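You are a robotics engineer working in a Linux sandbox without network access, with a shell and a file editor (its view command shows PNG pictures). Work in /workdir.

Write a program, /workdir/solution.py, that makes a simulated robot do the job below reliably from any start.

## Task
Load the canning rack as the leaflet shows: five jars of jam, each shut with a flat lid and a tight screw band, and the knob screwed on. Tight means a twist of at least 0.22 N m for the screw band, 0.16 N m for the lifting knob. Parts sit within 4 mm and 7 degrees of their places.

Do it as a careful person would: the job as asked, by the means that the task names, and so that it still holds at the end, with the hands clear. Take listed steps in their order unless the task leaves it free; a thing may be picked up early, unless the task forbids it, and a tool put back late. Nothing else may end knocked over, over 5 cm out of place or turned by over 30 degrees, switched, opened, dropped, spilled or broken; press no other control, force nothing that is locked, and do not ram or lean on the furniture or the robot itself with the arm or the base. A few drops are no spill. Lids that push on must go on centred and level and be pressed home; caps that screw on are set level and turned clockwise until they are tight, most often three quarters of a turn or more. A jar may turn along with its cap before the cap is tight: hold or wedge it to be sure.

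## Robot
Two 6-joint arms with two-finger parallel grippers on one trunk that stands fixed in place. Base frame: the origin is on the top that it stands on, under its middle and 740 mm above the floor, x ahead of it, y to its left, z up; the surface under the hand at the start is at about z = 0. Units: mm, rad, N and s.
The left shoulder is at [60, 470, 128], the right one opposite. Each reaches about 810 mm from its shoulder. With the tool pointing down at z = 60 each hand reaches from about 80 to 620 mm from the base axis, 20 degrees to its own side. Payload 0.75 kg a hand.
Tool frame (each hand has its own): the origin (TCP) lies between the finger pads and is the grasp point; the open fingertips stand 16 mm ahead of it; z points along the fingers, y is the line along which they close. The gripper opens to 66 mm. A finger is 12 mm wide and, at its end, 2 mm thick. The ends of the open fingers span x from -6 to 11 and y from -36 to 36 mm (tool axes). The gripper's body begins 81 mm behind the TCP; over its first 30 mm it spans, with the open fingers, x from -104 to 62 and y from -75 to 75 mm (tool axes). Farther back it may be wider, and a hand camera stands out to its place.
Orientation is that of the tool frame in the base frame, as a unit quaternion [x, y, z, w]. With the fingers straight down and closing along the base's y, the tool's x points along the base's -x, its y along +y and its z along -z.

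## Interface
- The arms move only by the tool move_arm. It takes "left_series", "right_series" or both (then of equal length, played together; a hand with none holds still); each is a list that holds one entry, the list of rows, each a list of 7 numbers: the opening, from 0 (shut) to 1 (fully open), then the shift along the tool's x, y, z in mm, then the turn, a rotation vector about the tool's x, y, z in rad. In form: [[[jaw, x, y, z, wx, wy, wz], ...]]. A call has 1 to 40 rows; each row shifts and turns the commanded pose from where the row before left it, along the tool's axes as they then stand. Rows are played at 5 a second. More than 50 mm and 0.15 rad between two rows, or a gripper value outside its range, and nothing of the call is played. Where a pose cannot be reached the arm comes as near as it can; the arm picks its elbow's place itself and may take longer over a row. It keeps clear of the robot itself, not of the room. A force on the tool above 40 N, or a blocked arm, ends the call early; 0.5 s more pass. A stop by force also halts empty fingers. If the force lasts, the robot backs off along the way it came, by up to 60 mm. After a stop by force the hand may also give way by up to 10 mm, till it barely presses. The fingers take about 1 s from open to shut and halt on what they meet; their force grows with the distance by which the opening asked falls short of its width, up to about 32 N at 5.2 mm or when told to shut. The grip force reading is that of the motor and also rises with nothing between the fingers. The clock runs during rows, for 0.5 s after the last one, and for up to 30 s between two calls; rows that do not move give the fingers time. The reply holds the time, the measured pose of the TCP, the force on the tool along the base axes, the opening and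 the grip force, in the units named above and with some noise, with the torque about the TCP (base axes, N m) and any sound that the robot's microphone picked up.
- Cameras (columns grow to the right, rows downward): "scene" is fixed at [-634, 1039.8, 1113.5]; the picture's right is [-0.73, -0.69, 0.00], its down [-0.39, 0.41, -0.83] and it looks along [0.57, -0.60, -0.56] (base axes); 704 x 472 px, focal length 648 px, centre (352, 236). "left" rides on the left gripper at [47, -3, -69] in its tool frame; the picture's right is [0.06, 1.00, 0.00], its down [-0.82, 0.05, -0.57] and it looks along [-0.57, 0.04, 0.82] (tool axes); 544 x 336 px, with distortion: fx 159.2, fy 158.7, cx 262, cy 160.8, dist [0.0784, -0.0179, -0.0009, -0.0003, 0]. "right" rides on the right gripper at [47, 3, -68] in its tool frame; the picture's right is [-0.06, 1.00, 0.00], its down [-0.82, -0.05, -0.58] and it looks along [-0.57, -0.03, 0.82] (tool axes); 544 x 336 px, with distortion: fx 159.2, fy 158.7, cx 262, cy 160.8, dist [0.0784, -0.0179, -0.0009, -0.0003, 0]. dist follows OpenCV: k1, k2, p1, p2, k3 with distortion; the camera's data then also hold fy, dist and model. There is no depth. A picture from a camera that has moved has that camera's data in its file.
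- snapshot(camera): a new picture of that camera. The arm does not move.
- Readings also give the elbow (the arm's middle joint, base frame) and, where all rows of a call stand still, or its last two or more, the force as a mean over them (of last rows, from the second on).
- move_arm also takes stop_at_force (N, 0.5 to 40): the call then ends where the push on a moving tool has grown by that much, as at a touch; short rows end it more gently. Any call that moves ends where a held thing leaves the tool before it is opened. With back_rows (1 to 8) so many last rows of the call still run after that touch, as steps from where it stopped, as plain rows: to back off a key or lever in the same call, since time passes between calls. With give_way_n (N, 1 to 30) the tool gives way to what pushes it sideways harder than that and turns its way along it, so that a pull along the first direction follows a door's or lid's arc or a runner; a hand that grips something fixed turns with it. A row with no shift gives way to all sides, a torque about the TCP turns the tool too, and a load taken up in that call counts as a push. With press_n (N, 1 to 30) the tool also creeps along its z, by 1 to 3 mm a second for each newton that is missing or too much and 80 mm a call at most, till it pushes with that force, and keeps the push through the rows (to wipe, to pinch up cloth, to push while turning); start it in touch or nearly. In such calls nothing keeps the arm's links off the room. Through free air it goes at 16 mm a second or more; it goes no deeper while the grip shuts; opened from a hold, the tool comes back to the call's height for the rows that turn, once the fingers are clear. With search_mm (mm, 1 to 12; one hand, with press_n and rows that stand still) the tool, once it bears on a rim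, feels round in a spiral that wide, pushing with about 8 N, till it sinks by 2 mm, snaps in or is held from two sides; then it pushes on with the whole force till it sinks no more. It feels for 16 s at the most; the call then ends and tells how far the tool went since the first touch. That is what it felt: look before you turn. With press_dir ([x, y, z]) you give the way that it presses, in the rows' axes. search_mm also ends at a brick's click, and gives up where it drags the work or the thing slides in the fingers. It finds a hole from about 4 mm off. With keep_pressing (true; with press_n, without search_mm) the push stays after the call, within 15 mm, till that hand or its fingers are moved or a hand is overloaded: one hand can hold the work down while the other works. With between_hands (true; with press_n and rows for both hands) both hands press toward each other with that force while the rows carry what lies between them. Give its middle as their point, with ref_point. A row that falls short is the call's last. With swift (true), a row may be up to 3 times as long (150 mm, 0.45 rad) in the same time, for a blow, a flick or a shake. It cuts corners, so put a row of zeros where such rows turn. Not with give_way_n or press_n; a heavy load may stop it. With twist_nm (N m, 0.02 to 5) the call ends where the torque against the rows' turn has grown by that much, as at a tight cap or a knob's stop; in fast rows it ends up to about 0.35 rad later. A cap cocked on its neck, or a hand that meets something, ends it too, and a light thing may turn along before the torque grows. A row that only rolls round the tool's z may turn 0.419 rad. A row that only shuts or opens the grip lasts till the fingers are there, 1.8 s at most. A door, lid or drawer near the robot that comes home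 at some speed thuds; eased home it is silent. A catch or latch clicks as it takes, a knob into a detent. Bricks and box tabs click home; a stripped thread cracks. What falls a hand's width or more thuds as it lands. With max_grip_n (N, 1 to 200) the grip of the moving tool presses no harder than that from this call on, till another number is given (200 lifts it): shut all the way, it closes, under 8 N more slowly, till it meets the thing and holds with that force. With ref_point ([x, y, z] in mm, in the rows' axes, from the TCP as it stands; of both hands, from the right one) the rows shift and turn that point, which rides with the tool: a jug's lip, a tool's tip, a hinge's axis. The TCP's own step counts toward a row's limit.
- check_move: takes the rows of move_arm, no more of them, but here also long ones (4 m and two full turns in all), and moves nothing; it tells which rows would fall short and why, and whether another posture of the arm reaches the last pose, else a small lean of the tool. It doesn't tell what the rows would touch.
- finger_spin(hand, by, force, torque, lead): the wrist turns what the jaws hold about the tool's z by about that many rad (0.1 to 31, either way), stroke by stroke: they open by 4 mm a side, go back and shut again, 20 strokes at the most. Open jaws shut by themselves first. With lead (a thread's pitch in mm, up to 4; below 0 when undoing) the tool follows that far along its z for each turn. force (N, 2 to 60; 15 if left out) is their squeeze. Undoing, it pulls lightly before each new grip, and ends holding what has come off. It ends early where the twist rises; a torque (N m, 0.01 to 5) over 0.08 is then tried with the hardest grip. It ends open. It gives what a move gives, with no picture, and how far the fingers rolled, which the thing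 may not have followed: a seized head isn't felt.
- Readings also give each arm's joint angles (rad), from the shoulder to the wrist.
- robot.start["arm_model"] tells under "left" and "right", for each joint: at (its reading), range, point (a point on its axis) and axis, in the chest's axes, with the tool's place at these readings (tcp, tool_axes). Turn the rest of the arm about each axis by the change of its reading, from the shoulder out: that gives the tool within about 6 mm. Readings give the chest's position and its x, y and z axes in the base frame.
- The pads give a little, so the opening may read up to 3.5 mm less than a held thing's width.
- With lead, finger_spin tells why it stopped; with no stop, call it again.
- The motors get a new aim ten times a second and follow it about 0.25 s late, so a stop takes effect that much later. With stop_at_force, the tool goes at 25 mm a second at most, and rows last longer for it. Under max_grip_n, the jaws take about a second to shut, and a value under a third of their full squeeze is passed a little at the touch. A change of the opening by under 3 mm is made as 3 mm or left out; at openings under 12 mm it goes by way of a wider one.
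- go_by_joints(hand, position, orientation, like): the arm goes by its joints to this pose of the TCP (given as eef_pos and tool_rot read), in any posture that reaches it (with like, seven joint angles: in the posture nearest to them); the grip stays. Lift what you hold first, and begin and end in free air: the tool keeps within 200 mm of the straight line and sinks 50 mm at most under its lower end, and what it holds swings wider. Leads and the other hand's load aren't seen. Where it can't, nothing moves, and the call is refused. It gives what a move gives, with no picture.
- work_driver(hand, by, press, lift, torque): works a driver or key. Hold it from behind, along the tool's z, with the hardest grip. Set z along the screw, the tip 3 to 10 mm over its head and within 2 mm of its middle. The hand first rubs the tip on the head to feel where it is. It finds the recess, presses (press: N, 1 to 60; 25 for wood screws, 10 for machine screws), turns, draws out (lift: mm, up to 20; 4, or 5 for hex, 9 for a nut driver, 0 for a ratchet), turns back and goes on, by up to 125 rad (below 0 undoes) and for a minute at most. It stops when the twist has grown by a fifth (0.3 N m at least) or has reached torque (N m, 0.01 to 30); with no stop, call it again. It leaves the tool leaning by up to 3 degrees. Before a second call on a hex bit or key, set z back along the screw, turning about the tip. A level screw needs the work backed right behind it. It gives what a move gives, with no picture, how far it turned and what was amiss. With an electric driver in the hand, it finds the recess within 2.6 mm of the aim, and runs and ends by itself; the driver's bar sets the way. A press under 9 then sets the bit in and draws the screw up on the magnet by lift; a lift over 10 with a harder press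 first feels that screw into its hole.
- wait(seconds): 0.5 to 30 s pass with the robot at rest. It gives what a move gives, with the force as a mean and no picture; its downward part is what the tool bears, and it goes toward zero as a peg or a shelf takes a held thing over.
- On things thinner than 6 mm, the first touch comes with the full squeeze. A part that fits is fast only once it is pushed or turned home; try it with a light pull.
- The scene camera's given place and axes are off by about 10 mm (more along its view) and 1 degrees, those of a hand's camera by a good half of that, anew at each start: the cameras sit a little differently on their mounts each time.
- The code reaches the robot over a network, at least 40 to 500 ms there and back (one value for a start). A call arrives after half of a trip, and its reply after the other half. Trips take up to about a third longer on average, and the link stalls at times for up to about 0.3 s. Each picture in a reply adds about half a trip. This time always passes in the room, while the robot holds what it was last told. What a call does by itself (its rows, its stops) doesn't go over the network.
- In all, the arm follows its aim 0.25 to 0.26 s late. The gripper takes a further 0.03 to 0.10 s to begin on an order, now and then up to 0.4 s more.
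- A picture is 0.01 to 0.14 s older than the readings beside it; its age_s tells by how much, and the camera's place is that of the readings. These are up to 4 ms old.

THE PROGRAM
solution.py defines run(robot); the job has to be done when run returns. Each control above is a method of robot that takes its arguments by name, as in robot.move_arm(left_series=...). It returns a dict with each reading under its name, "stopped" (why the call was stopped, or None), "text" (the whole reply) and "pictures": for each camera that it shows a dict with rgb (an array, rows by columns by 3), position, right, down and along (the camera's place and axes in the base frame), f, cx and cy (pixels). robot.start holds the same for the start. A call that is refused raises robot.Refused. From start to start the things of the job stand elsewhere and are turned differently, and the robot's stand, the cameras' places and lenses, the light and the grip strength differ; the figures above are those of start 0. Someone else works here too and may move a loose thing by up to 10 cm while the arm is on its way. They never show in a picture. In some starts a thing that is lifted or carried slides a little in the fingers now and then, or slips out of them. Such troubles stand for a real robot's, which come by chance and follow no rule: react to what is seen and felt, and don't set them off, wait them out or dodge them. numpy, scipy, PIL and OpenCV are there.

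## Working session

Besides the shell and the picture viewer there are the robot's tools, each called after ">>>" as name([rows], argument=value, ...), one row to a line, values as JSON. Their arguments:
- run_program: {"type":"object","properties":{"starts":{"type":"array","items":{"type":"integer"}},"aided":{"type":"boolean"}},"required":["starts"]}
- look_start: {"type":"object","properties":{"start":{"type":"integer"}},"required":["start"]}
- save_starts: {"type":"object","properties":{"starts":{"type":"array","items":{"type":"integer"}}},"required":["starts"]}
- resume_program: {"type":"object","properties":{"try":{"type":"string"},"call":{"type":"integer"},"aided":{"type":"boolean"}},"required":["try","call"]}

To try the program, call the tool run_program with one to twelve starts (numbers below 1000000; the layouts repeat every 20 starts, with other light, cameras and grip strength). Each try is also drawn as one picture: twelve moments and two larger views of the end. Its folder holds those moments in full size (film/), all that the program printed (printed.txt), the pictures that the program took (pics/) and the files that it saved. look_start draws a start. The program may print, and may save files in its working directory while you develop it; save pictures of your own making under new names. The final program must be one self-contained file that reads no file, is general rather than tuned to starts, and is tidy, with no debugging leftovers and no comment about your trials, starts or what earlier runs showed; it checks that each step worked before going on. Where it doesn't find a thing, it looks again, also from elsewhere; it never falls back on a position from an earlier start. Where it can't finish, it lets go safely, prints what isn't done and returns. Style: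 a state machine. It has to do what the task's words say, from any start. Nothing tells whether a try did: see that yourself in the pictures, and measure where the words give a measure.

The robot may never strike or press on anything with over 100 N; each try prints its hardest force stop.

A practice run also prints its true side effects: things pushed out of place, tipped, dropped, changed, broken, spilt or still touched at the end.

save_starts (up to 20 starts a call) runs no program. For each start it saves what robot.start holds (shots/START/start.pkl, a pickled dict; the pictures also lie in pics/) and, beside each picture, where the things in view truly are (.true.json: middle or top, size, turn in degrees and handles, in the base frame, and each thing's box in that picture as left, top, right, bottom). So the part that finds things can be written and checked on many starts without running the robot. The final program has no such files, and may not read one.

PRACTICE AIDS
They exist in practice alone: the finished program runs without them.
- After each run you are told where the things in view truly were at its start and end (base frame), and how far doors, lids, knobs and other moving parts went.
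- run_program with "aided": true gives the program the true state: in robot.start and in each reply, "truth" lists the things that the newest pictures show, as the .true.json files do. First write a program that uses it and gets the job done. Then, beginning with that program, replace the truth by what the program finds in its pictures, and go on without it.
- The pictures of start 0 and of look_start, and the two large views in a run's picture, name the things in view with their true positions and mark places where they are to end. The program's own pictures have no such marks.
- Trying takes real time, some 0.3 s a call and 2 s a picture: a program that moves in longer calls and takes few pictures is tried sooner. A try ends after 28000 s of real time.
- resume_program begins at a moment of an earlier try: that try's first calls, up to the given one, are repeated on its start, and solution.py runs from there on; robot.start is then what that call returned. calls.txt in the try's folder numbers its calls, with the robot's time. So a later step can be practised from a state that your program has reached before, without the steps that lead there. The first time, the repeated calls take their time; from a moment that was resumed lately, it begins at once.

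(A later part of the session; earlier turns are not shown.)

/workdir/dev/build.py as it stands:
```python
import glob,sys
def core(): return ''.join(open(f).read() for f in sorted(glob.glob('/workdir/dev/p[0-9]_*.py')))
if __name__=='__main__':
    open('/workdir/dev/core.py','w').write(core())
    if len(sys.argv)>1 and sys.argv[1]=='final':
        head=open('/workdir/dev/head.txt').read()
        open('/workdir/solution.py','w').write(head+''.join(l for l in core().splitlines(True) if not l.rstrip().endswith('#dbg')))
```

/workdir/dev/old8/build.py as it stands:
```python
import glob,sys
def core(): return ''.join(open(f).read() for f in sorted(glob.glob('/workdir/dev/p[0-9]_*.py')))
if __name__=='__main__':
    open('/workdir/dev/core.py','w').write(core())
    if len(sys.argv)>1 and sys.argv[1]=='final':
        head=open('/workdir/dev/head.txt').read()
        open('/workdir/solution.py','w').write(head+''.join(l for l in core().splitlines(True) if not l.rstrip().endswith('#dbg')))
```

```bash
cd /workdir && cat dev/p2_arm.py && cat dev/harness.py dev/full.py dev/drop.py dev/res.py dev/ins.py
```

```text
# ---------------------------------------------------------------- the arms

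JOINTS = [0, 1, 3, 4, 5, 6]
FULL_OPENING = 66.0
WEIGHTS = np.array([1, 1, 1, 200, 200, 200.0])
TRUST = np.array([0.004, 0.004, 0.004, 0.55, 0.55, 0.55])  # of the tool's readings, against those of the joints
STIFFNESS = np.array([43, 265, 227, 10.4, 37, 10.4])  # of the joints, N m per rad
FINE = [1, 3, 4]  # the shoulder, and the two joints that swing the fingers
ELBOW_ROOM = 45.0  # how far out beside its shoulder an elbow may go; there may be a wall


class Arm:
    """One arm. Poses are true ones: the joint readings plus offsets that the pictures give."""

    def __init__(self, robot, side):
        self.robot, self.side = robot, side
        model = robot.start["arm_model"][side]
        chest = np.array(robot.start["chest position"])
        self.rest = np.array(model["at"])[JOINTS]
        self.limits = np.array(model["range"])[JOINTS]
        self.pivots = np.array(model["point"])[JOINTS] + chest
        self.axes = unit(np.array(model["axis"])[JOINTS])
        self.tool = frame(rot(rotvec(np.array(model["tool_axes"]).T)), np.array(model["tcp"]) + chest)
        self.shoulder = self.pivots[1]
        self.roll_sign = np.sign(self.axes[5] @ self.tool[:3, 2])
        self.offsets = np.zeros(6)
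        self.jaw = 1.0
        self.read(robot.start)
        self.aim = self.q + self.lag(self.q).mean(0)

    # ---- kinematics

    def forward(self, q):
        """The tool's pose and Jacobian at these joint angles."""
        turn, shift = np.eye(3), np.zeros(3)
        axes, pivots = np.empty((6, 3)), np.empty((6, 3))
        for j in range(6):
            axes[j], pivots[j] = turn @ self.axes[j], turn @ self.pivots[j] + shift
            turn = turn @ rot(self.axes[j] * (q[j] - self.rest[j]))
            shift = pivots[j] - turn @ self.pivots[j]
        pose = frame(turn, shift) @ self.tool
        return pose, np.vstack([np.cross(axes, pose[:3, 3] - pivots).T, axes.T])

    def solve(self, pose, q):
        """The joint angles near q that give the pose, or None."""
        q = np.array(q, float)
        for _ in range(30):
            now, jacobian = self.forward(q)
            error = difference(pose, now) * WEIGHTS
            if np.linalg.norm(error) < 0.01:
                return q
            jacobian = jacobian * WEIGHTS[:, None]
            step = np.linalg.solve(jacobian.T @ jacobian + 4 * np.eye(6), jacobian.T @ error)
            q += step * min(1.0, 0.4 / (np.abs(step).max() + 1e-9))
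        return None

    def wrist(self, pose):
        """The wrist's place, from the shoulder."""
        return pose[:3, 3] - 200 * pose[:3, 2] - self.shoulder

    def elbow_out(self, q):
        """How far the elbow stands out beside the shoulder, where it leans back."""
        waist = rot(self.axes[0] * (q[0] - self.rest[0]))
        elbow = waist @ rot(self.axes[1] * (q[1] - self.rest[1])) @ (self.pivots[2] - self.shoulder)
        return elbow[1] * np.sign(self.shoulder[1]) if elbow[:2] @ (waist @ self.wrist(self.tool))[:2] < 0 else 0.0

    def allows(self, q, margin):
        return q is not None and bool((np.abs(q - self.offsets - self.limits.mean(1)) < np.ptp(self.limits, axis=1) / 2 - margin).all())

    def posture(self, pose, bend=1):
        """The elbow-up joint angles for a pose, with the wrist bent down (1) or up (-1); None if out of easy reach."""
        wrist = self.wrist(pose)
        if np.linalg.norm(wrist) > 590 or np.hypot(*wrist[:2]) < 135:
            return None
        q = self.rest * [0, 1, 1, 0, 1, 0]
        q[0] = self.axes[0, 2] * wrap(heading_of(wrist) - heading_of(self.wrist(self.forward(q)[0])))
        q = self.solve(frame(hand_axes(heading_of(wrist)), self.shoulder + wrist - 200 * UP), q)
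        if q is None or self.elbow_out(q) > ELBOW_ROOM:
            return None
        hanging, jacobian = self.forward(q)
        forearm = jacobian[3:, 3]
        was, now = unit(np.cross(forearm, hanging[:3, 2])), bend * unit(np.cross(forearm, pose[:3, 2]))
        q[3] += np.arctan2(np.cross(was, now) @ forearm, was @ now)
        q[4] = bend * angle(forearm, pose[:3, 2])
        q[5] = wrap(q[5] + self.roll_sign * difference(pose, self.forward(q)[0])[3:] @ pose[:3, 2])
        q = self.solve(pose, q)
        return q if self.allows(q, 0.08) else None

    def inched(self, q, point, place):
        """The joint angles that take a point of the tool to the place by the fine joints alone."""
        q = np.array(q)
        for _ in range(4):
            pose, jacobian = self.forward(q)
            slopes = jacobian[:3] + np.cross(jacobian[3:].T, pose[:3, :3] @ point).T
            q[FINE] += np.linalg.solve(slopes[:, FINE], place - apply(pose, point))
        return q

    def lag(self, q):
        """How far each joint's aim lies from the joint while it moves up (row 0) or down (row 1)."""
        far = np.hypot(*self.wrist(self.forward(q)[0])[:2]) - 238
        return 1e-3 * np.array([[2.3, -0.7 - 0.018 * far, -1.0, 3.3, 4.3, 2.5],
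                                [-2.3, -14.0 - 0.081 * far, -16.0, -3.3, -3.5, -2.5]])

    # ---- readings

    def read(self, reply):
        self.reply = reply
        q = np.array(reply[self.side + "_joint angles"])[JOINTS]
        told = frame(Rotation.from_quat(reply[self.side + "_tool_rot"]).as_matrix(), reply[self.side + "_eef_pos"])
        pose, jacobian = self.forward(q)
        weighted = jacobian.T * TRUST ** 2
        self.q = q + np.linalg.solve(weighted @ jacobian + np.eye(6), weighted @ difference(told, pose))
        self.width = float(reply[self.side + "_width"])
        self.twist = float(-told[:3, 2] @ reply[self.side + "_moment"])

    @property
    def pose(self):
        return self.forward(self.q + self.offsets)[0]

    # ---- rows

    def still(self, count):
        return [[self.jaw, 0, 0, 0, 0, 0, 0]] * count

    def steer(self, aim):
        """The rows that take the joints' aim there."""
        start, rows = self.forward(self.aim)[0], []
        gap = difference(self.forward(aim)[0], start)
        count = int(max(1, np.ceil(np.linalg.norm(gap[:3]) / 49), np.ceil(np.linalg.norm(gap[3:]) / 0.148)))
        for i in range(count):
            leg = inv(nudged(start, gap * i / count)) @ nudged(start, gap * (i + 1) / count)
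            rows.append([self.jaw, *leg[:3, 3], *rotvec(leg[:3, :3])])
        self.aim = aim
        return rows

    def roll(self, by, step=0.4):
        """The rows that turn the last joint alone, clockwise for the hand."""
        count = int(max(1, np.ceil(abs(by) / step)))
        self.aim = self.aim + [0, 0, 0, 0, 0, self.roll_sign * by]
        return [[self.jaw, 0, 0, 0, 0, 0, by / count]] * count

    def bear(self, weight):
        """The rows that make the tool, where it stands, press down with this force; 0 eases it."""
        yields = -self.forward(self.q + self.offsets)[1][2] * weight / 1000 / STIFFNESS
        up, down = self.lag(self.q)
        return self.steer(self.q + yields + (up + down) / 2 + np.clip(yields / 0.004, -1, 1) * (up - down) / 2)

    def play(self, rows, **options):
        """Plays the rows; tells whether the arm went all the way."""
        for first in range(0, len(rows), 40):
            series = [[[float(v) for v in row] for row in rows[first:first + 40]]]
            self.read(self.robot.move_arm(**{self.side + "_series": series}, **options))
            stopped = self.reply["stopped"] or "out of reach" in self.reply["text"]
            if stopped:
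                break
        if stopped or np.abs(self.aim - self.q).max() > 0.13:
            up, down = self.q + self.lag(self.q)
            self.aim = np.clip(self.q, down, up)
            return False
        return True

    def set_jaw(self, width, **options):
        self.jaw = float(np.clip(width / FULL_OPENING, 0, 1))
        self.play(self.still(3), **options)

    # ---- moves

    def track(self, poses, step):
        """Joint readings, one set a row, along straight lines through the poses."""
        q, here, track = self.q + self.offsets, self.pose, []
        room = max(ELBOW_ROOM + 6, self.elbow_out(q) + 1)
        for pose, stride in zip(poses, np.broadcast_to(step, len(poses))):
            gap = difference(pose, here)
            count = int(max(1, np.ceil(np.linalg.norm(gap[:3]) / stride), np.ceil(np.linalg.norm(gap[3:]) / 0.12)))
            for i in range(1, count + 1):
                q = self.solve(nudged(here, gap * i / count), q)
                if not self.allows(q, 0) or self.elbow_out(q) > room:
                    raise Trouble(f"the {self.side} arm can't reach {np.round(pose[:3, 3])}")
                track.append(q - self.offsets)
            here = pose
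        return track

    def follow(self, track, free=True, settle=2):
        """Through these joint readings, aiming each joint ahead by its sag and friction.

        In free air, what the joints then lag by corrects the aim, and a move that ends early is trouble.
        """
        rows, start, q, way = [], self.q, self.q, np.zeros(6)
        for goal in track:
            moves = np.abs(goal - q) > 5e-4
            way, q = np.where(moves, np.sign(goal - q), way), np.where(moves, goal, q)
            up, down = q + self.lag(q)
            rows += self.steer(np.where(way > 0, up, np.where(way < 0, down, np.clip(self.aim, down, up))))
        if not self.play(rows + self.still(settle)) and free:
            raise Trouble(f"the {self.side} arm stopped on its way: {self.reply['stopped'] or 'it fell short'}")
        if free and settle:
            up, down = self.q + self.lag(self.q)
            slid = (way != 0) & ((np.abs(self.q - start) > 8e-4) | ((q - self.q) * way > 0))
            self.aim = np.where(slid, self.aim + 0.85 * (np.where(way > 0, up, down) - self.aim), self.aim)

    def move(self, *poses, step=30.0, free=True, settle=2):
        """Along straight lines through the poses."""
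        self.follow(self.track(poses, step), free, settle)

    def inch(self, point, place, free=True):
        """Takes a point of the tool a short way down to the place. No big joint turns round, so friction spoils little."""
        start = apply(self.pose, point)
        shares = np.linspace(0, 1, int(np.linalg.norm(place - start) / 5) + 2)[1:]
        self.follow([self.inched(self.q + self.offsets, point, start + t * (place - start)) - self.offsets for t in shares], free)

    def way_to(self, pose, count):
        """So many poses on the way to a far one, by an even change of the joints."""
        start, goal = self.q + self.offsets, self.posture(pose)
        if goal is None:
            raise Trouble(f"the {self.side} arm can't reach {np.round(pose[:3, 3])}")
        return [self.forward(start + (goal - start) * t)[0] for t in np.linspace(0, 1, count + 1)[1:]]

    def swing_to(self, q):
        """By the joints to another posture, in free air."""
        if q is None:
            raise Trouble(f"the {self.side} arm has no posture for its next place")
        aim = q - self.offsets + self.lag(q).mean(0)
        pose = self.forward(aim)[0]
        self.read(self.robot.go_by_joints(hand=self.side, position=pose[:3, 3].tolist(), like=np.insert(aim, 2, 0).tolist(),
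                                          orientation=Rotation.from_matrix(pose[:3, :3]).as_quat().tolist()))
        self.aim = aim
        if np.abs(aim - self.q).max() > 0.13:
            self.aim = self.q
            raise Trouble(f"the {self.side} arm didn't get into its posture")

    def settle_at(self, pose, within=0.7, step=15.0):
        """Moves to the pose and takes out what is left of the error."""
        for _ in range(3):
            self.move(pose, step=step)
            if np.linalg.norm(difference(pose, self.pose) * [1, 1, 0.6, 60, 60, 30]) < within:
                break
"""dev only: runs a Job with checkpoints; resumes from a checkpoint"""
import sys,pickle,traceback,time,os,json; sys.path.insert(0,'/workdir/dev')
import core
from core import *
from rec import Recorder
np.set_printoptions(precision=2,suppress=True,linewidth=200)
KINDS={k.name:k for k in (JAR,LID,BAND,KNOB)}
class P(pickle.Pickler):
    def persistent_id(s,o):
        if isinstance(o,Recorder): return 'robot'
        if isinstance(o,Kind): return o.name
def save(job,state,robot):
    os.makedirs('ck',exist_ok=True); P(open('ck/%03d.pkl'%robot.n,'wb')).dump((job,state.__name__ if state else None))
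def load(path,robot):
    class U(pickle.Unpickler):
        def persistent_load(s,i): return robot if i=='robot' else KINDS[i]
    job,name=U(open(path,'rb')).load()
    if robot is not None: robot.n=int(os.path.basename(path)[:-4])
    return job,name
def loop(job,state,robot,stop=None):
    try:
        while state:
            save(job,state,robot); print('[%d] %s'%(robot.n,state.__name__),job.kind.name if job.kind else '',job.slots.index(job.slot) if job.slot in job.slots else '','t=%.0f'%max(h.reply['time'] for h in job.hands.values()),flush=True)
            if stop and stop(job,state): break
            robot.tag=state.__name__
            state=job.step(state)
        save(job,state,robot); print('[%d] end'%robot.n,[s.stage for s in job.slots],job.post.stage)
    except Exception: traceback.print_exc(file=sys.stdout)
    finally: robot.save()
import sys; sys.path.insert(0,'/workdir/dev')
from exp import *
def run(robot):
    robot=Recorder(robot); job=Job(robot); loop(job,job.fit_cameras,robot); print(' '*2600+'.')
"""dev only: run in which things are let go mid-carry, to practise the recovery"""
import sys,os; sys.path.insert(0,'/workdir/dev')
from exp import *
WHICH=(JAR,); STOP=('sight_rims',)
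def run(robot):
    robot=Recorder(robot); job=Job(robot)
    rng=np.random.default_rng(int(os.getcwd().split('start')[-1])); done=set(); follow=Arm.follow
    def leaky(self,track,free=True,settle=2):
        key=(job.kind and job.kind.name,id(job.slot))
        if robot.tag=='place' and self.kind in WHICH and key not in done and len(track)>=6 and apart(self.pose,job.rack)>110:
            done.add(key); k=int(rng.integers(2,int(.85*len(track))+1)); play=Arm.play
            def p(s,rows,**o):
                Arm.play=play
                rows=[list(r) for r in rows[:-2]]; rows[-1][0]=1.0; rows+=[[1.0,0,0,0,0,0,0]]*2
                play(s,rows); play(s,[[1.0,0,0,0,0,0,0]]*2); return False
            name=self.kind.name; Arm.play=p
            try: follow(self,track[:k],free,settle)
            except Trouble: pass
            at=self.pose[:3,3]; self.rise(170); self.look(); near=[t for t in robot.truth if name in t['name'] and 'board' not in t['name']]
            print('DROP',name,k,len(track),at,[(t['centre'],t['tilt']) for t in near])
            raise Trouble('dropped')
        return follow(self,track,free,settle)
    Arm.follow=leaky
    loop(job,job.fit_cameras,robot,stop=lambda j,s:s.__name__ in STOP); print(' '*2600+'.')
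import sys,os; sys.path.insert(0,'/workdir/dev')
from exp import *
CK='/workdir/runs/029_start182/ck/199.pkl'
def run(robot):
    robot=Recorder(robot); job,name=load(CK,robot)
    for s in job.slots+[job.post]: s.shifts,s.borne=0,0.0
    job.hand=job.left
    offs=[(0,-5),(7,3),(-6,6),(3,9),None]; real=Job.set_down; done=set()
    def set_down(self,hand,seat,heading,entry,beyond):
        if hand.kind is LID and robot.tag=='place' and id(self.slot) not in done:
            done.add(id(self.slot)); o=offs.pop(0)
            if o is None:
                seat=frame(origin=[315,-130,12]); hand.fly(hand.above(self.setting(hand,seat,heading),CLEAR),CLEAR); hand.move(hand.above(hand.pose,70)); hand.let_go(); hand.rise(CLEAR); self.fall=hand.pose[:3,3]
                raise Trouble('dropped')
            real(self,hand,shifted(seat,[*o,2]),heading,entry,beyond); return np.array([0,0,2.])
        return real(self,hand,seat,heading,entry,beyond)
    Job.set_down=set_down
    loop(job,getattr(job,name),robot,stop=lambda j,s:s.__name__=='run_down'); print(' '*2600+'.')
import sys,os; sys.path.insert(0,'/workdir/dev')
from exp import *
START,CALL,OFFS=209,329,[(0,0),(2,0),(-2,0),(0,2),(0,-2)]
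def run(robot):
    robot=Recorder(robot); job,name=load('/workdir/runs/034_start%d/ck/%03d.pkl'%(START,CALL),robot)
    offs=list(OFFS); real=Job.hook_on; done=set()
    def hook_on(self,hand,seat,heading):
        o=(0,0)
        if id(self.slot) not in done: done.add(id(self.slot)); o=offs.pop(0)
        print('      offset',o)
        return real(self,hand,shifted(seat,[*o,0]),heading)
    Job.hook_on=hook_on
    loop(job,getattr(job,name),robot,stop=lambda j,s:s.__name__ in('run_down','centre_lid')); print(' '*2600+'.')
```

```bash
cd /workdir && python3 dev/build.py && cat dev/dry.py | head -120 && cat dev/exp.py
```

```text
"""dev only: kinematics-only dry run of one loading step with a moved thing. dry.py first count [kinds]"""
import sys,pickle,json,io,contextlib,time; sys.path.insert(0,'/workdir/dev')
import core
from core import *
np.set_printoptions(precision=1,suppress=True,linewidth=200)
class Dry:
    class Refused(Exception): pass
    def __init__(s,start): s.start=start
class V:
    def __init__(s,hand): s.tool=hand.pose; s.eye=(hand.pose@hand.mount)[:3,3]
    def hide(s,*a): pass
W={}
def follow(self,track,free=True,settle=2):
    for q in track:
        self.q=q; W['check'](self)
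    self.aim=self.q
def swing_to(self,q):
    if q is None: raise Trouble('no posture')
    self.q=self.aim=q
def grip(self,width,force=200): self.width=width
def let_go(self): self.kind=None; self.width=66.; self.jaw=1.
def take(self,kind,thing,force):
    self.width=kind.width; self.kind,self.held,self.sureness=kind,inv(self.pose)@thing,.6
    W['things']=[t for t in W['things'] if apart(t[1],thing)>10]
Arm.follow=follow; Arm.swing_to=swing_to; Arm.play=lambda s,r,**o:True; Hand.grip=grip; Hand.let_go=let_go; Hand.take=take
Hand.look=lambda s:V(s); Hand.check_hold=lambda s,v:True; Job.follow_rack=lambda s,v,e:True
core.find_things=lambda kind,view,low,high,*g:[(p,.95) for k,p in W['things'] if k is kind and (p[:2,3]>low).all() and (p[:2,3]<high).all() and np.linalg.norm(p[:2,3]-view.eye[:2])<1.1*(view.eye[2]-p[2,3])]
core.find_fallen_jars=lambda *a:[]
def fit_standing(kind,view,guess,*a):
    if W['move']: W['move'](guess); W['move']=None
    near=[p for k,p in W['things'] if k is kind and apart(p,guess)<10]
    return (near[0],.9) if near else (guess,0.)
core.fit_standing=fit_standing; core.is_there=lambda k,v,p,q:q>.6; core.fit_thing=lambda k,v,g,s,**o:(g,.9); core.face_share=lambda *a:1.; core.share_of=lambda *a:0.
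core.fit_knob=lambda views,m:(frame(origin=m+MIDDLE[KNOB]*UP),.9)
KN={'canning jar':JAR,'flat lid':LID,'screw band':BAND}
def layout(L):
    things=[]
    for cam in ('scene','left','right'):
        for t in json.load(open(f'/workdir/shots/{L}/pics/000_{cam}.true.json'))['things']:
            if t['name'] in KN:
                k=KN[t['name']]; p=frame(origin=[*t['centre'][:2],t['centre'][2]+k.height/2])
                if all(apart(p,o)>5 for _,o in things): things.append((k,p))
    return things
def trial(seed,kinds,verbose=False):
    r=np.random.default_rng(seed); L=seed%20; kind=kinds[r.integers(len(kinds))]
    job=Job(Dry(pickle.load(open(f'/workdir/shots/{L}/start.pkl','rb')))); things=layout(L)
    jars=np.array([p[:2,3] for k,p in things if k is JAR]); far=jars[:,0].max()
    things.append((KNOB,frame(origin=[far+r.uniform(10,30),jars[:,1].min()-r.uniform(-5,15),26])))
    if min(apart(things[-1][1],p) for k,p in things[:-1])<48: things[-1][1][0,3]+=35
    job.rack=frame(rot(UP*(FRONT_RING-np.pi/2)),[*(WORK_SPOT+r.uniform(-8,8,2)),0])
    stage={JAR:0,LID:1,BAND:2,KNOB:5}[kind]; n=0 if kind is KNOB else int(r.integers(5))
    order=sorted(job.slots,key=lambda s:-np.linalg.norm(apply(job.rack,s.place)-job.hands[HANDLING[kind].side].shoulder))
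    for i,s in enumerate(order):
        s.stage=stage+(i<n); s.rims={side:frame(origin=apply(job.rack,s.place)) for side in ('left','right')}
    gone=(JAR,LID,BAND)[:stage]; mine=sorted([t for t in things if t[0] is kind],key=lambda t:apart(t[1],job.rack))
    W['things']=[t for t in things if t[0] not in gone and not any(t is m for m in mine[:n])]
    for k,p in W['things']: job.loose[k].append((p,.9))
    info={'gap':99}
    def move(guess):
        i=min(range(len(W['things'])),key=lambda i:apart(W['things'][i][1],guess)); k,p=W['things'][i]
        for _ in range(200):
            q=shifted(p,r.uniform(40,100)*level(r.uniform(0,7)))
            if all(apart(q,o)>(k.width+k2.width)/2+18 for j,(k2,o) in enumerate(W['things']) if j!=i) and apart(q,job.rack)>PLATE_RADIUS+k.width/2+15 and np.hypot(*q[:2,3])>120 and q[0,3]<far+60 and all(np.linalg.norm(q[:2,3]-h.shoulder[:2])>170 for h in job.hands.values()):
                W['things'][i]=(k,q); info['to']=q[:3,3]; return
    def check(hand):
        if hand.pose[2,3]>135: return
        pts=apply(hand.pose,gripper_points(hand.width))
        for k,p in W['things']:
            gap=np.maximum(np.linalg.norm(pts[:,:2]-p[:2,3],axis=1)-k.width/2,pts[:,2]-p[2,3]).min()
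            if gap<info['gap']: info['gap'],info['at']=gap,(info['state'],k.name)
    W['move'],W['check']=move,check
    for h in job.hands.values(): h.q=h.posture(frame(hand_axes(0),PARK[h.side]))
    out=io.StringIO(); state=job.plan; start=sum(s.stage for s in job.slots)
    if kind is KNOB: Job.thread_takes=staticmethod(lambda h,s:True)
    with contextlib.redirect_stdout(out):
        while state and state!=job.give_up and sum(s.stage for s in job.slots+[job.post])==start:
            info['state']=state.__name__; print('[',state.__name__); state=job.step(state)
    ok=sum(s.stage for s in job.slots+[job.post])>start
    tr=[l for l in out.getvalue().splitlines() if not l.startswith((' ','[')) and "isn't where" not in l]
    if verbose: print(out.getvalue())
    if not ok or tr or info['gap']<-1: print(seed,'L',L,kind.name,n,'OK' if ok else 'FAIL',info.get('to'),'gap %.0f'%info['gap'],info.get('at'),list(dict.fromkeys(tr))[:2],flush=True)
    return ok
if __name__=='__main__':
    a,n=int(sys.argv[1]),int(sys.argv[2]); kinds=[{'j':JAR,'l':LID,'b':BAND,'k':KNOB}[c] for c in (sys.argv[3] if len(sys.argv)>3 else 'jjlbk')]
    t=time.time(); oks=[trial(s,kinds,n==1) for s in range(a,a+n)]; print(sum(oks),'of',n,'%.0f s'%(time.time()-t))
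from harness import *
def tr(robot,near):
    s=''; y={}
    for t in sorted(robot.truth or [],key=lambda t:t['name']):
        m=np.array(t['centre'])
        if (np.linalg.norm(m[:2]-near[:2])<25 or 'rack' in t['name']) and 'lid' not in t['name']: s+=' %s %s y%d t%d'%(t['name'][-4:],m.astype(int),t['yaw'],t['tilt']); y[t['name'][-3:]]=t['yaw']
    return s+(' rel %d'%((y['jar']-y['and'])%360) if 'jar' in y and 'and' in y else '')
def end(robot):
    robot.save(); print('\n'*3+' '*2000)
```

```bash
cd /workdir && (timeout 400 python3 dev/dry.py 0 100 jlbbk > /tmp/d1.txt 2>&1 & timeout 400 python3 dev/dry.py 100 100 jlbbk > /tmp/d2.txt 2>&1; wait); tail -15 /tmp/d1.txt; tail -15 /tmp/d2.txt
```

```text
100 of 100 202 s
100 of 100 199 s
```

```bash
cd /workdir && cp dev/full.py solution.py
```

```text
(no output)
```

>>> run_program(starts=[217,218,219,220,221,222,223,225,228,231,232,235])

```text
start 217: the program ran to its end; ended at 1147 s after 553 calls; force stops 0; side effects: none; picture: runs/037_start217/film.png
truly, at the start (base frame, mm): canning rack middle [399.0, -15.0, 50.0], turned -91.0 degrees; canning jar middle [239.0, -174.0, 41.0], turned 29.0 degrees; flat lid middle [291.0, 157.0, 19.0], turned 90.0 degrees; canning jar middle [357.0, -208.0, 41.0], turned 86.0 degrees; flat lid middle [375.0, 157.0, 19.0], turned 90.0 degrees; canning jar middle [457.0, -219.0, 41.0], turned 90.0 degrees; flat lid middle [459.0, 157.0, 19.0], turned 90.0 degrees; canning jar middle [242.0, -343.0, 38.0], turned -175.0 degrees; flat lid middle [291.0, 239.0, 19.0], turned 90.0 degrees; canning jar middle [351.0, -294.0, 41.0], turned 86.0 degrees; flat lid middle [375.0, 239.0, 19.0], turned 90.0 degrees; screw band middle [291.0, 321.0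, 16.0], turned 90.0 degrees; screw band middle [375.0, 321.0, 16.0], turned 90.0 degrees; screw band middle [468.0, 231.0, 16.0], turned -20.0 degrees; screw band middle [466.0, 437.0, 16.0], turned 26.0 degrees; screw band middle [267.0, 444.0, 13.0], turned 147.0 degrees
truly, at the end (base frame, mm): canning rack middle [203.0, -36.0, 50.0], turned -113.0 degrees; canning jar middle [250.0, 16.0, 39.0], turned 39.0 degrees; flat lid middle [135.0, -50.0, 72.0], turned 62.0 degrees; canning jar middle [169.0, 24.0, 39.0], turned 170.0 degrees; flat lid middle [250.0, 17.0, 72.0], turned 69.0 degrees; canning jar middle [135.0, -51.0, 39.0], turned 91.0 degrees; flat lid middle [218.0, 64.0, 9.0], turned 115.0 degrees; canning jar middle [197.0, -105.0, 39.0], turned -150.0 degrees; flat lid middle [198.0, -105.0, 72.0], turned 80.0 degrees; canning jar middle [268.0, -64.0, 39.0], turned 156.0 degrees; flat lid middle [268.0, -63.0, 72.0], turned 58.0 degrees; screw band middle [291.0, 321.0, 16.0], turned 90.0 degrees; screw band middle [375.0, 321.0, 16.0], turned 90.0 degrees; screw band middle [468.0, 231.0, 16.0], turned -20.0 degrees; screw band middle [466.0, 437.0, 16.0], turned 26.0 degrees; screw band middle [267.0, 444.0, 13.0], turned 147.0 degrees
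                                                                                                                                                                                                                                                                                                                                                                                                                                                                                                                                                                                                                                                                                                                                                                                                                                                                                                                                                                                                                                                                                                                                                                                                                                                                                                                                                                                                                                                                                                                                                                                                                                                                                                                                                                                                                                                                                                                                                                                                                                                                                                                                                                                                                                                                                                                                                                                                                                                                                                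                                                                                                  .

start 218: the program ran to its end; ended at 1529 s after 786 calls; force stops 0; side effects: none; picture: runs/037_start218/film.png
truly, at the start (base frame, mm): canning rack middle [325.0, -65.0, 50.0], turned -90.0 degrees; canning jar middle [211.0, -259.0, 41.0], turned -132.0 degrees; flat lid middle [253.0, 100.0, 19.0], turned 94.0 degrees; canning jar middle [299.0, -218.0, 41.0], turned 113.0 degrees; flat lid middle [337.0, 105.0, 19.0], turned 94.0 degrees; canning jar middle [439.0, -308.0, 41.0], turned -71.0 degrees; flat lid middle [420.0, 110.0, 19.0], turned 94.0 degrees; canning jar middle [230.0, -348.0, 41.0], turned 93.0 degrees; flat lid middle [248.0, 181.0, 19.0], turned 94.0 degrees; canning jar middle [335.0, -357.0, 41.0], turned -94.0 degrees; flat lid middle [332.0, 187.0, 19.0], turned 94.0 degrees; screw band middle [243.0, 263.0, 16.0], turned 94.0 degrees; screw band middle [331.0, 288.0, 16.0], turned 174.0 degrees; screw band middle [464.0, 251.0, 13.0], turned 171.0 degrees; screw band middle [238.0, 345.0, 16.0], turned 94.0 degrees; screw band middle [414.0, 367.0, 16.0], turned -95.0 degrees
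truly, at the end (base frame, mm): canning rack middle [199.0, -53.0, 50.0], turned -119.0 degrees; canning jar middle [171.0, 9.0, 39.0], turned 170.0 degrees; flat lid middle [188.0, -121.0, 72.0], turned -38.0 degrees; canning jar middle [249.0, -8.0, 39.0], turned 0.0 degrees; flat lid middle [261.0, -86.0, 72.0], turned -57.0 degrees; canning jar middle [187.0, -121.0, 39.0], turned -96.0 degrees; flat lid middle [249.0, -8.0, 72.0], turned -17.0 degrees; canning jar middle [261.0, -86.0, 39.0], turned 29.0 degrees; flat lid middle [171.0, 9.0, 72.0], turned -73.0 degrees; canning jar middle [132.0, -62.0, 39.0], turned 160.0 degrees; flat lid middle [132.0, -62.0, 72.0], turned -46.0 degrees; screw band middle [187.0, -121.0, 69.0], turned -142.0 degrees; screw band middle [261.0, -86.0, 69.0], turned -91.0 degrees; screw band middle [132.0, -62.0, 69.0], turned -99.0 degrees; screw band middle [249.0, -8.0, 69.0], turned -167.0 degrees; screw band middle [171.0, 9.0, 69.0], turned 3.0 degrees
                                                                                                                                                                                                                                                                                                                                                                                                                                                                                                                                                                                                                                                                                                                                                                                                                                                                                                                                                                                                                                                                                                                                                                                                                                                                                                                                                                                                                                        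                                                                                                                                                                                                                                                                                                                                                                                                                                                                                                                                                                                                                                                                                                                                                                                                                                                                                                                                                                                                                                                                                                                                                          .

start 219: the program ran to its end; ended at 1623 s after 935 calls; force stops 0; side effects: none; picture: runs/037_start219/film.png
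truly, at the start (base frame, mm): canning rack middle [313.0, -58.0, 50.0], turned -90.0 degrees; canning jar middle [234.0, -230.0, 41.0], turned 33.0 degrees; flat lid middle [247.0, 109.0, 19.0], turned 94.0 degrees; canning jar middle [312.0, -258.0, 41.0], turned 81.0 degrees; flat lid middle [331.0, 114.0, 19.0], turned 94.0 degrees; canning jar middle [397.0, -271.0, 41.0], turned 81.0 degrees; flat lid middle [415.0, 119.0, 19.0], turned 94.0 degrees; canning jar middle [196.0, -362.0, 41.0], turned 104.0 degrees; flat lid middle [242.0, 190.0, 19.0], turned 94.0 degrees; canning jar middle [346.0, -386.0, 41.0], turned -14.0 degrees; flat lid middle [326.0, 196.0, 19.0], turned 94.0 degrees; screw band middle [237.0, 272.0, 16.0], turned 94.0 degrees; screw band middle [320.0, 277.0, 16.0], turned 94.0 degrees; screw band middle [451.0, 234.0, 15.0], turned 57.0 degrees; screw band middle [230.0, 380.0, 16.0], turned -177.0 degrees; screw band middle [315.0, 359.0, 16.0], turned 94.0 degrees
truly, at the end (base frame, mm): canning rack middle [200.0, -62.0, 50.0], turned -118.0 degrees; canning jar middle [249.0, -15.0, 39.0], turned -54.0 degrees; flat lid middle [190.0, -129.0, 72.0], turned -29.0 degrees; canning jar middle [167.0, 0.0, 39.0], turned 48.0 degrees; flat lid middle [262.0, -93.0, 72.0], turned -61.0 degrees; canning jar middle [262.0, -93.0, 39.0], turned 101.0 degrees; flat lid middle [249.0, -16.0, 72.0], turned -69.0 degrees; canning jar middle [131.0, -70.0, 39.0], turned 128.0 degrees; flat lid middle [168.0, 0.0, 72.0], turned -55.0 degrees; canning jar middle [189.0, -129.0, 39.0], turned -85.0 degrees; flat lid middle [132.0, -71.0, 72.0], turned -99.0 degrees; screw band middle [262.0, -93.0, 69.0], turned 156.0 degrees; screw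 band middle [189.0, -129.0, 69.0], turned -139.0 degrees; screw band middle [167.0, 0.0, 69.0], turned 138.0 degrees; screw band middle [249.0, -15.0, 69.0], turned -61.0 degrees; screw band middle [131.0, -70.0, 69.0], turned -174.0 degrees
                                                                                                                                                                                                                                                                                                                                                                                                                                                                                                                                                                                                                                                                                                                                                                                                                                                                                                                                                                                                                                                                                                                                                                                                                                                                                                                                                                                                                                                                                                                                                                                                                                                                                                                                                                                                                                                                                                                                                                                                                                                                                                                                                                                                                                             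                                                                                                                                                                                                                                                                                                                                                     .

start 220: the program ran to its end; ended at 1447 s after 811 calls; force stops 1, the hardest at 40 N; side effects: none; picture: runs/037_start220/film.png
truly, at the start (base frame, mm): canning rack middle [404.0, -63.0, 50.0], turned -89.0 degrees; canning jar middle [288.0, -244.0, 41.0], turned 36.0 degrees; flat lid middle [291.0, 107.0, 19.0], turned 90.0 degrees; canning jar middle [383.0, -258.0, 41.0], turned 93.0 degrees; flat lid middle [375.0, 107.0, 19.0], turned 90.0 degrees; canning jar middle [492.0, -278.0, 41.0], turned -81.0 degrees; flat lid middle [459.0, 107.0, 19.0], turned 90.0 degrees; canning jar middle [302.0, -349.0, 41.0], turned 93.0 degrees; flat lid middle [291.0, 189.0, 19.0], turned 90.0 degrees; canning jar middle [388.0, -344.0, 41.0], turned 93.0 degrees; flat lid middle [375.0, 189.0, 19.0], turned 90.0 degrees; screw band middle [326.0, 266.0, 16.0], turned 90.0 degrees; screw band middle [510.0, 205.0, 13.0], turned 21.0 degrees; screw band middle [451.0, 306.0, 16.0], turned -166.0 degrees; screw band middle [461.0, 401.0, 13.0], turned -116.0 degrees; screw band middle [304.0, 370.0, 16.0], turned -16.0 degrees
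truly, at the end (base frame, mm): canning rack middle [207.0, -45.0, 50.0], turned -121.0 degrees; canning jar middle [258.0, 0.0, 39.0], turned -81.0 degrees; flat lid middle [138.0, -49.0, 72.0], turned -50.0 degrees; canning jar middle [180.0, 18.0, 39.0], turned -72.0 degrees; canning jar middle [193.0, -111.0, 39.0], turned -121.0 degrees; canning jar middle [267.0, -79.0, 39.0], turned 33.0 degrees; flat lid middle [193.0, -111.0, 72.0], turned -49.0 degrees; canning jar middle [139.0, -49.0, 39.0], turned 0.0 degrees; flat lid middle [267.0, -79.0, 72.0], turned -79.0 degrees; screw band middle [193.0, -111.0, 69.0], turned 149.0 degrees; screw band middle [139.0, -49.0, 69.0], turned 96.0 degrees; screw band middle [267.0, -79.0, 69.0], turned -134.0 degrees; screw band middle [180.0, 18.0, 69.0], turned -22.0 degrees; screw band middle [258.0, 0.0, 69.0], turned 73.0 degrees; lifting knob middle [207.0, -45.0, 105.0], turned -149.0 degrees; jar board middle [386.0, -301.0, 4.0], turned -87.0 degrees
                                                                                                                                                                                                                                                                                                                                                                                                                                                                                                                                                                                                                                                                                                                                                                                                                                                                                                                                                                                                                                                                                                                                                                                                                                                                                                                                                                                                                              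                                                                                                                                                                                                                                                                                                                                                                                                                                                                                                                                                                                                                                                                                                                                                                                                                                                                                                                                                                                                                                                                                                                                                                    .

start 221: the program ran to its end; ended at 1333 s after 821 calls; force stops 0; side effects: none; picture: runs/037_start221/film.png
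truly, at the start (base frame, mm): canning rack middle [343.0, -54.0, 50.0], turned -94.0 degrees; canning jar middle [219.0, -230.0, 41.0], turned 155.0 degrees; flat lid middle [228.0, 123.0, 19.0], turned 87.0 degrees; canning jar middle [322.0, -238.0, 41.0], turned 88.0 degrees; flat lid middle [312.0, 118.0, 19.0], turned 87.0 degrees; canning jar middle [440.0, -255.0, 41.0], turned 109.0 degrees; flat lid middle [395.0, 113.0, 19.0], turned 87.0 degrees; canning jar middle [233.0, -320.0, 41.0], turned 88.0 degrees; flat lid middle [233.0, 204.0, 19.0], turned 87.0 degrees; canning jar middle [322.0, -345.0, 41.0], turned -18.0 degrees; flat lid middle [317.0, 199.0, 19.0], turned 87.0 degrees; screw band middle [238.0, 286.0, 16.0], turned 87.0 degrees; screw band middle [314.0, 291.0, 16.0], turned 86.0 degrees; screw band middle [414.0, 212.0, 16.0], turned -145.0 degrees; screw band middle [231.0, 390.0, 16.0], turned 62.0 degrees; screw band middle [418.0, 355.0, 16.0], turned 3.0 degrees
truly, at the end (base frame, mm): canning rack middle [203.0, -56.0, 50.0], turned -116.0 degrees; canning jar middle [251.0, -8.0, 39.0], turned 33.0 degrees; flat lid middle [192.0, -126.0, 72.0], turned -38.0 degrees; canning jar middle [171.0, 4.0, 39.0], turned 54.0 degrees; flat lid middle [265.0, -86.0, 72.0], turned -64.0 degrees; canning jar middle [134.0, -67.0, 39.0], turned 14.0 degrees; flat lid middle [171.0, 3.0, 72.0], turned -59.0 degrees; canning jar middle [265.0, -86.0, 39.0], turned 30.0 degrees; flat lid middle [134.0, -68.0, 72.0], turned -60.0 degrees; canning jar middle [192.0, -126.0, 39.0], turned -101.0 degrees; flat lid middle [251.0, -9.0, 72.0], turned -47.0 degrees; screw band middle [192.0, -126.0, 69.0], turned -139.0 degrees; screw band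 middle [265.0, -86.0, 69.0], turned -178.0 degrees; screw band middle [251.0, -8.0, 69.0], turned -29.0 degrees; screw band middle [171.0, 4.0, 69.0], turned 176.0 degrees; screw band middle [134.0, -67.0, 69.0], turned 84.0 degrees
                                                                                                                                                                                                                                                                                                                                                                                                                                                                                                                                                                                                                                                                                                                                                                                                                                                                                                                                                                                                                                                                                                                                                                                                                                                                                                                                                                                                                                                                                                                                                                                                                                                                                                                                                                                                                                                                                                                                                                                                                                                                                                                                                                                                                                                      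                                                                                                                                                                                                                                                                                                                                            .

start 222: the program ran to its end; ended at 1575 s after 906 calls; force stops 0; side effects: none; picture: runs/037_start222/film.png
truly, at the start (base frame, mm): canning rack middle [361.0, -67.0, 50.0], turned -87.0 degrees; canning jar middle [254.0, -260.0, 41.0], turned 153.0 degrees; flat lid middle [301.0, 101.0, 19.0], turned 93.0 degrees; canning jar middle [367.0, -250.0, 41.0], turned 95.0 degrees; flat lid middle [385.0, 105.0, 19.0], turned 93.0 degrees; canning jar middle [484.0, -291.0, 41.0], turned 39.0 degrees; flat lid middle [469.0, 109.0, 19.0], turned 93.0 degrees; canning jar middle [290.0, -344.0, 41.0], turned 95.0 degrees; flat lid middle [297.0, 183.0, 19.0], turned 93.0 degrees; canning jar middle [400.0, -388.0, 39.0], turned 57.0 degrees; flat lid middle [381.0, 187.0, 19.0], turned 93.0 degrees; screw band middle [293.0, 265.0, 16.0], turned 93.0 degrees; screw band middle [377.0, 269.0, 16.0], turned 93.0 degrees; screw band middle [493.0, 255.0, 16.0], turned -99.0 degrees; screw band middle [290.0, 347.0, 16.0], turned 93.0 degrees; screw band middle [374.0, 351.0, 16.0], turned 93.0 degrees
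truly, at the end (base frame, mm): canning rack middle [195.0, -49.0, 50.0], turned -118.0 degrees; canning jar middle [244.0, 1.0, 39.0], turned 39.0 degrees; flat lid middle [255.0, -81.0, 72.0], turned -35.0 degrees; canning jar middle [164.0, 15.0, 39.0], turned 143.0 degrees; flat lid middle [126.0, -58.0, 72.0], turned -153.0 degrees; canning jar middle [126.0, -58.0, 39.0], turned -19.0 degrees; flat lid middle [164.0, 14.0, 72.0], turned -62.0 degrees; canning jar middle [255.0, -81.0, 39.0], turned 40.0 degrees; flat lid middle [184.0, -116.0, 72.0], turned -54.0 degrees; canning jar middle [184.0, -116.0, 39.0], turned -12.0 degrees; flat lid middle [245.0, 1.0, 72.0], turned -113.0 degrees; screw band middle [184.0, -116.0, 69.0], turned -150.0 degrees; screw band middle [255.0, -81.0, 69.0], turned -173.0 degrees; screw band middle [164.0, 15.0, 69.0], turned 85.0 degrees; screw band middle [126.0, -58.0, 69.0], turned -147.0 degrees; screw band middle [244.0, 1.0, 69.0], turned 120.0 degrees
                                                                                                                                                                                                                                                                                                                                                                                                                                                                                                                                                                                                                                                                                                                                                                                                                                                                                                                                                                                                                                                                                                                                                                                                                                                                                                                                                                                                                                   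                                                                                                                                                                                                                                                                                                                                                                                                                                                                                                                                                                                                                                                                                                                                                                                                                                                                                                                                                                                                                                                                                                                                                               .

start 223: the program ran to its end; ended at 1430 s after 735 calls; force stops 0; side effects: none; picture: runs/037_start223/film.png
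truly, at the start (base frame, mm): canning rack middle [371.0, -35.0, 50.0], turned -93.0 degrees; canning jar middle [286.0, -203.0, 41.0], turned 88.0 degrees; flat lid middle [297.0, 154.0, 19.0], turned 87.0 degrees; canning jar middle [372.0, -206.0, 41.0], turned 88.0 degrees; flat lid middle [381.0, 149.0, 19.0], turned 87.0 degrees; canning jar middle [458.0, -209.0, 41.0], turned 88.0 degrees; flat lid middle [465.0, 145.0, 19.0], turned 87.0 degrees; canning jar middle [260.0, -317.0, 41.0], turned 20.0 degrees; flat lid middle [301.0, 235.0, 19.0], turned 87.0 degrees; canning jar middle [381.0, -333.0, 41.0], turned 56.0 degrees; flat lid middle [385.0, 231.0, 19.0], turned 87.0 degrees; screw band middle [305.0, 317.0, 16.0], turned 87.0 degrees; screw band middle [389.0, 313.0, 16.0], turned 87.0 degrees; screw band middle [510.0, 274.0, 16.0], turned -118.0 degrees; screw band middle [310.0, 399.0, 16.0], turned 87.0 degrees; screw band middle [396.0, 439.0, 14.0], turned 66.0 degrees
truly, at the end (base frame, mm): canning rack middle [212.0, -49.0, 50.0], turned -117.0 degrees; canning jar middle [261.0, -1.0, 39.0], turned -16.0 degrees; flat lid middle [261.0, -1.0, 72.0], turned -47.0 degrees; canning jar middle [180.0, 11.0, 39.0], turned 75.0 degrees; flat lid middle [273.0, -80.0, 72.0], turned -63.0 degrees; canning jar middle [144.0, -60.0, 39.0], turned -40.0 degrees; flat lid middle [180.0, 11.0, 72.0], turned -56.0 degrees; canning jar middle [273.0, -80.0, 39.0], turned -42.0 degrees; flat lid middle [202.0, -117.0, 72.0], turned -68.0 degrees; canning jar middle [202.0, -117.0, 39.0], turned -24.0 degrees; flat lid middle [144.0, -60.0, 72.0], turned -77.0 degrees; screw band middle [273.0, -80.0, 69.0], turned 136.0 degrees; screw band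 middle [144.0, -60.0, 69.0], turned -171.0 degrees; screw band middle [261.0, -1.0, 69.0], turned 5.0 degrees; screw band middle [202.0, -117.0, 69.0], turned -167.0 degrees; screw band middle [180.0, 11.0, 69.0], turned 142.0 degrees
                                                                                                                                                                                                                                                                                                                                                                                                                                                                                                                                                                                                                                                                                                                                                                                                                                                                                                                                                                                                                                                                                                                                                                                                                                                                                                                                                                                                                                                                                                                                                                                                                                                                                                                                                                                                                                                                                                                                                                                                                                                                                                                                                                                                                                                    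                                                                                                                                                                                                                                                                                                                                              .

start 225: the program ran to its end; ended at 1329 s after 792 calls; force stops 0; side effects: none; picture: runs/037_start225/film.png
truly, at the start (base frame, mm): canning rack middle [366.0, -64.0, 50.0], turned -92.0 degrees; canning jar middle [255.0, -227.0, 41.0], turned 40.0 degrees; flat lid middle [291.0, 107.0, 19.0], turned 90.0 degrees; canning jar middle [365.0, -247.0, 41.0], turned 93.0 degrees; flat lid middle [375.0, 107.0, 19.0], turned 90.0 degrees; canning jar middle [477.0, -254.0, 41.0], turned 134.0 degrees; flat lid middle [459.0, 107.0, 19.0], turned 90.0 degrees; canning jar middle [229.0, -376.0, 37.0], turned -144.0 degrees; flat lid middle [291.0, 189.0, 19.0], turned 90.0 degrees; canning jar middle [357.0, -361.0, 41.0], turned -107.0 degrees; flat lid middle [375.0, 189.0, 19.0], turned 90.0 degrees; screw band middle [275.0, 284.0, 16.0], turned -150.0 degrees; screw band middle [375.0, 271.0, 16.0], turned 90.0 degrees; screw band middle [473.0, 205.0, 16.0], turned 57.0 degrees; screw band middle [513.0, 314.0, 13.0], turned 52.0 degrees; screw band middle [380.0, 384.0, 16.0], turned -97.0 degrees
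truly, at the end (base frame, mm): canning rack middle [209.0, -40.0, 50.0], turned -114.0 degrees; canning jar middle [255.0, 10.0, 39.0], turned -66.0 degrees; flat lid middle [141.0, -55.0, 72.0], turned -76.0 degrees; canning jar middle [175.0, 18.0, 39.0], turned 53.0 degrees; flat lid middle [254.0, 10.0, 72.0], turned -53.0 degrees; canning jar middle [200.0, -109.0, 39.0], turned 51.0 degrees; flat lid middle [175.0, 18.0, 72.0], turned -57.0 degrees; canning jar middle [141.0, -55.0, 39.0], turned 101.0 degrees; flat lid middle [200.0, -109.0, 72.0], turned -48.0 degrees; canning jar middle [273.0, -69.0, 39.0], turned -174.0 degrees; flat lid middle [272.0, -70.0, 72.0], turned -68.0 degrees; screw band middle [200.0, -109.0, 69.0], turned -23.0 degrees; screw band middle [273.0, -69.0, 69.0], turned -172.0 degrees; screw band middle [141.0, -55.0, 69.0], turned 116.0 degrees; screw band middle [175.0, 18.0, 69.0], turned 146.0 degrees; screw band middle [255.0, 10.0, 69.0], turned 29.0 degrees
                                                                                                                                                                                                                                                                                                                                                                                                                                                                                                                                                                                                                                                                                                                                                                                                                                                                                                                                                                                                                                                                                                                                                                                                                                                                                                                                                                                                                                   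                                                                                                                                                                                                                                                                                                                                                                                                                                                                                                                                                                                                                                                                                                                                                                                                                                                                                                                                                                                                                                                                                                                                                               .

start 228: the program ran to its end; ended at 1651 s after 776 calls; force stops 0; side effects: none; picture: runs/037_start228/film.png
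truly, at the start (base frame, mm): canning rack middle [356.0, -71.0, 50.0], turned -86.0 degrees; canning jar middle [261.0, -253.0, 41.0], turned 7.0 degrees; flat lid middle [291.0, 107.0, 19.0], turned 90.0 degrees; canning jar middle [383.0, -268.0, 41.0], turned 85.0 degrees; flat lid middle [375.0, 107.0, 19.0], turned 90.0 degrees; canning jar middle [473.0, -258.0, 41.0], turned -25.0 degrees; flat lid middle [459.0, 107.0, 19.0], turned 90.0 degrees; canning jar middle [246.0, -397.0, 39.0], turned 164.0 degrees; flat lid middle [291.0, 189.0, 19.0], turned 90.0 degrees; canning jar middle [375.0, -353.0, 41.0], turned 85.0 degrees; flat lid middle [375.0, 189.0, 19.0], turned 90.0 degrees; screw band middle [291.0, 271.0, 16.0], turned 90.0 degrees; screw band middle [394.0, 285.0, 16.0], turned 60.0 degrees; screw band middle [508.0, 291.0, 14.0], turned -131.0 degrees; screw band middle [303.0, 397.0, 14.0], turned -7.0 degrees; screw band middle [400.0, 399.0, 14.0], turned -83.0 degrees
truly, at the end (base frame, mm): canning rack middle [201.0, -38.0, 50.0], turned -120.0 degrees; canning jar middle [252.0, 9.0, 39.0], turned -102.0 degrees; flat lid middle [132.0, -45.0, 72.0], turned -42.0 degrees; canning jar middle [173.0, 24.0, 39.0], turned -91.0 degrees; flat lid middle [252.0, 9.0, 72.0], turned -59.0 degrees; canning jar middle [263.0, -72.0, 39.0], turned -45.0 degrees; flat lid middle [173.0, 24.0, 72.0], turned -82.0 degrees; canning jar middle [189.0, -105.0, 39.0], turned -3.0 degrees; flat lid middle [189.0, -104.0, 72.0], turned -51.0 degrees; canning jar middle [132.0, -45.0, 39.0], turned -4.0 degrees; flat lid middle [263.0, -72.0, 72.0], turned -68.0 degrees; screw band middle [189.0, -105.0, 69.0], turned -157.0 degrees; screw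 band middle [263.0, -72.0, 69.0], turned 96.0 degrees; screw band middle [132.0, -45.0, 69.0], turned -75.0 degrees; screw band middle [173.0, 24.0, 69.0], turned 72.0 degrees; screw band middle [252.0, 9.0, 69.0], turned 25.0 degrees
                                                                                                                                                                                                                                                                                                                                                                                                                                                                                                                                                                                                                                                                                                                                                                                                                                                                                                                                                                                                                                                                                                                                                                                                                                                                                                                                                                                                                                                                                                                                                                                                                                                                                                                                                                                                                                                                                                                                                                                                                                                                                                                                                                                                                                                    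                                                                                                                                                                                                                                                                                                                                              .

start 231: the program ran to its end; ended at 1571 s after 773 calls; force stops 0; side effects: none; picture: runs/037_start231/film.png
truly, at the start (base frame, mm): canning rack middle [256.0, -8.0, 50.0], turned -176.0 degrees; canning jar middle [224.0, -229.0, 41.0], turned 98.0 degrees; flat lid middle [241.0, 157.0, 19.0], turned 90.0 degrees; canning jar middle [309.0, -216.0, 41.0], turned 98.0 degrees; flat lid middle [325.0, 157.0, 19.0], turned 90.0 degrees; canning jar middle [415.0, -242.0, 41.0], turned 44.0 degrees; flat lid middle [409.0, 157.0, 19.0], turned 90.0 degrees; canning jar middle [203.0, -331.0, 41.0], turned 158.0 degrees; flat lid middle [241.0, 239.0, 19.0], turned 90.0 degrees; canning jar middle [333.0, -353.0, 39.0], turned -73.0 degrees; flat lid middle [325.0, 239.0, 19.0], turned 90.0 degrees; screw band middle [241.0, 321.0, 16.0], turned 90.0 degrees; screw band middle [325.0, 321.0, 16.0], turned 90.0 degrees; screw band middle [429.0, 357.0, 16.0], turned -105.0 degrees; screw band middle [241.0, 403.0, 16.0], turned 90.0 degrees; screw band middle [325.0, 403.0, 16.0], turned 90.0 degrees
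truly, at the end (base frame, mm): canning rack middle [210.0, -51.0, 50.0], turned 168.0 degrees; canning jar middle [261.0, -6.0, 39.0], turned -16.0 degrees; flat lid middle [141.0, -59.0, 72.0], turned -63.0 degrees; canning jar middle [182.0, 11.0, 39.0], turned 85.0 degrees; flat lid middle [197.0, -118.0, 72.0], turned -43.0 degrees; canning jar middle [271.0, -84.0, 39.0], turned 34.0 degrees; flat lid middle [183.0, 10.0, 72.0], turned -77.0 degrees; canning jar middle [141.0, -58.0, 39.0], turned 22.0 degrees; flat lid middle [261.0, -7.0, 72.0], turned -74.0 degrees; canning jar middle [197.0, -118.0, 39.0], turned -147.0 degrees; flat lid middle [271.0, -84.0, 72.0], turned -64.0 degrees; screw band middle [197.0, -118.0, 69.0], turned -154.0 degrees; screw band middle [271.0, -84.0, 69.0], turned 177.0 degrees; screw band middle [141.0, -58.0, 69.0], turned -12.0 degrees; screw band middle [261.0, -6.0, 69.0], turned 166.0 degrees; screw band middle [182.0, 11.0, 69.0], turned 170.0 degrees
                                                                                                                                                                                                                                                                                                                                                                                                                                                                                                                                                                                                                                                                                                                                                                                                                                                                                                                                                                                                                                                                                                                                                                                                                                                                                                                                                                                                                                    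                                                                                                                                                                                                                                                                                                                                                                                                                                                                                                                                                                                                                                                                                                                                                                                                                                                                                                                                                                                                                                                                                                                                                              .

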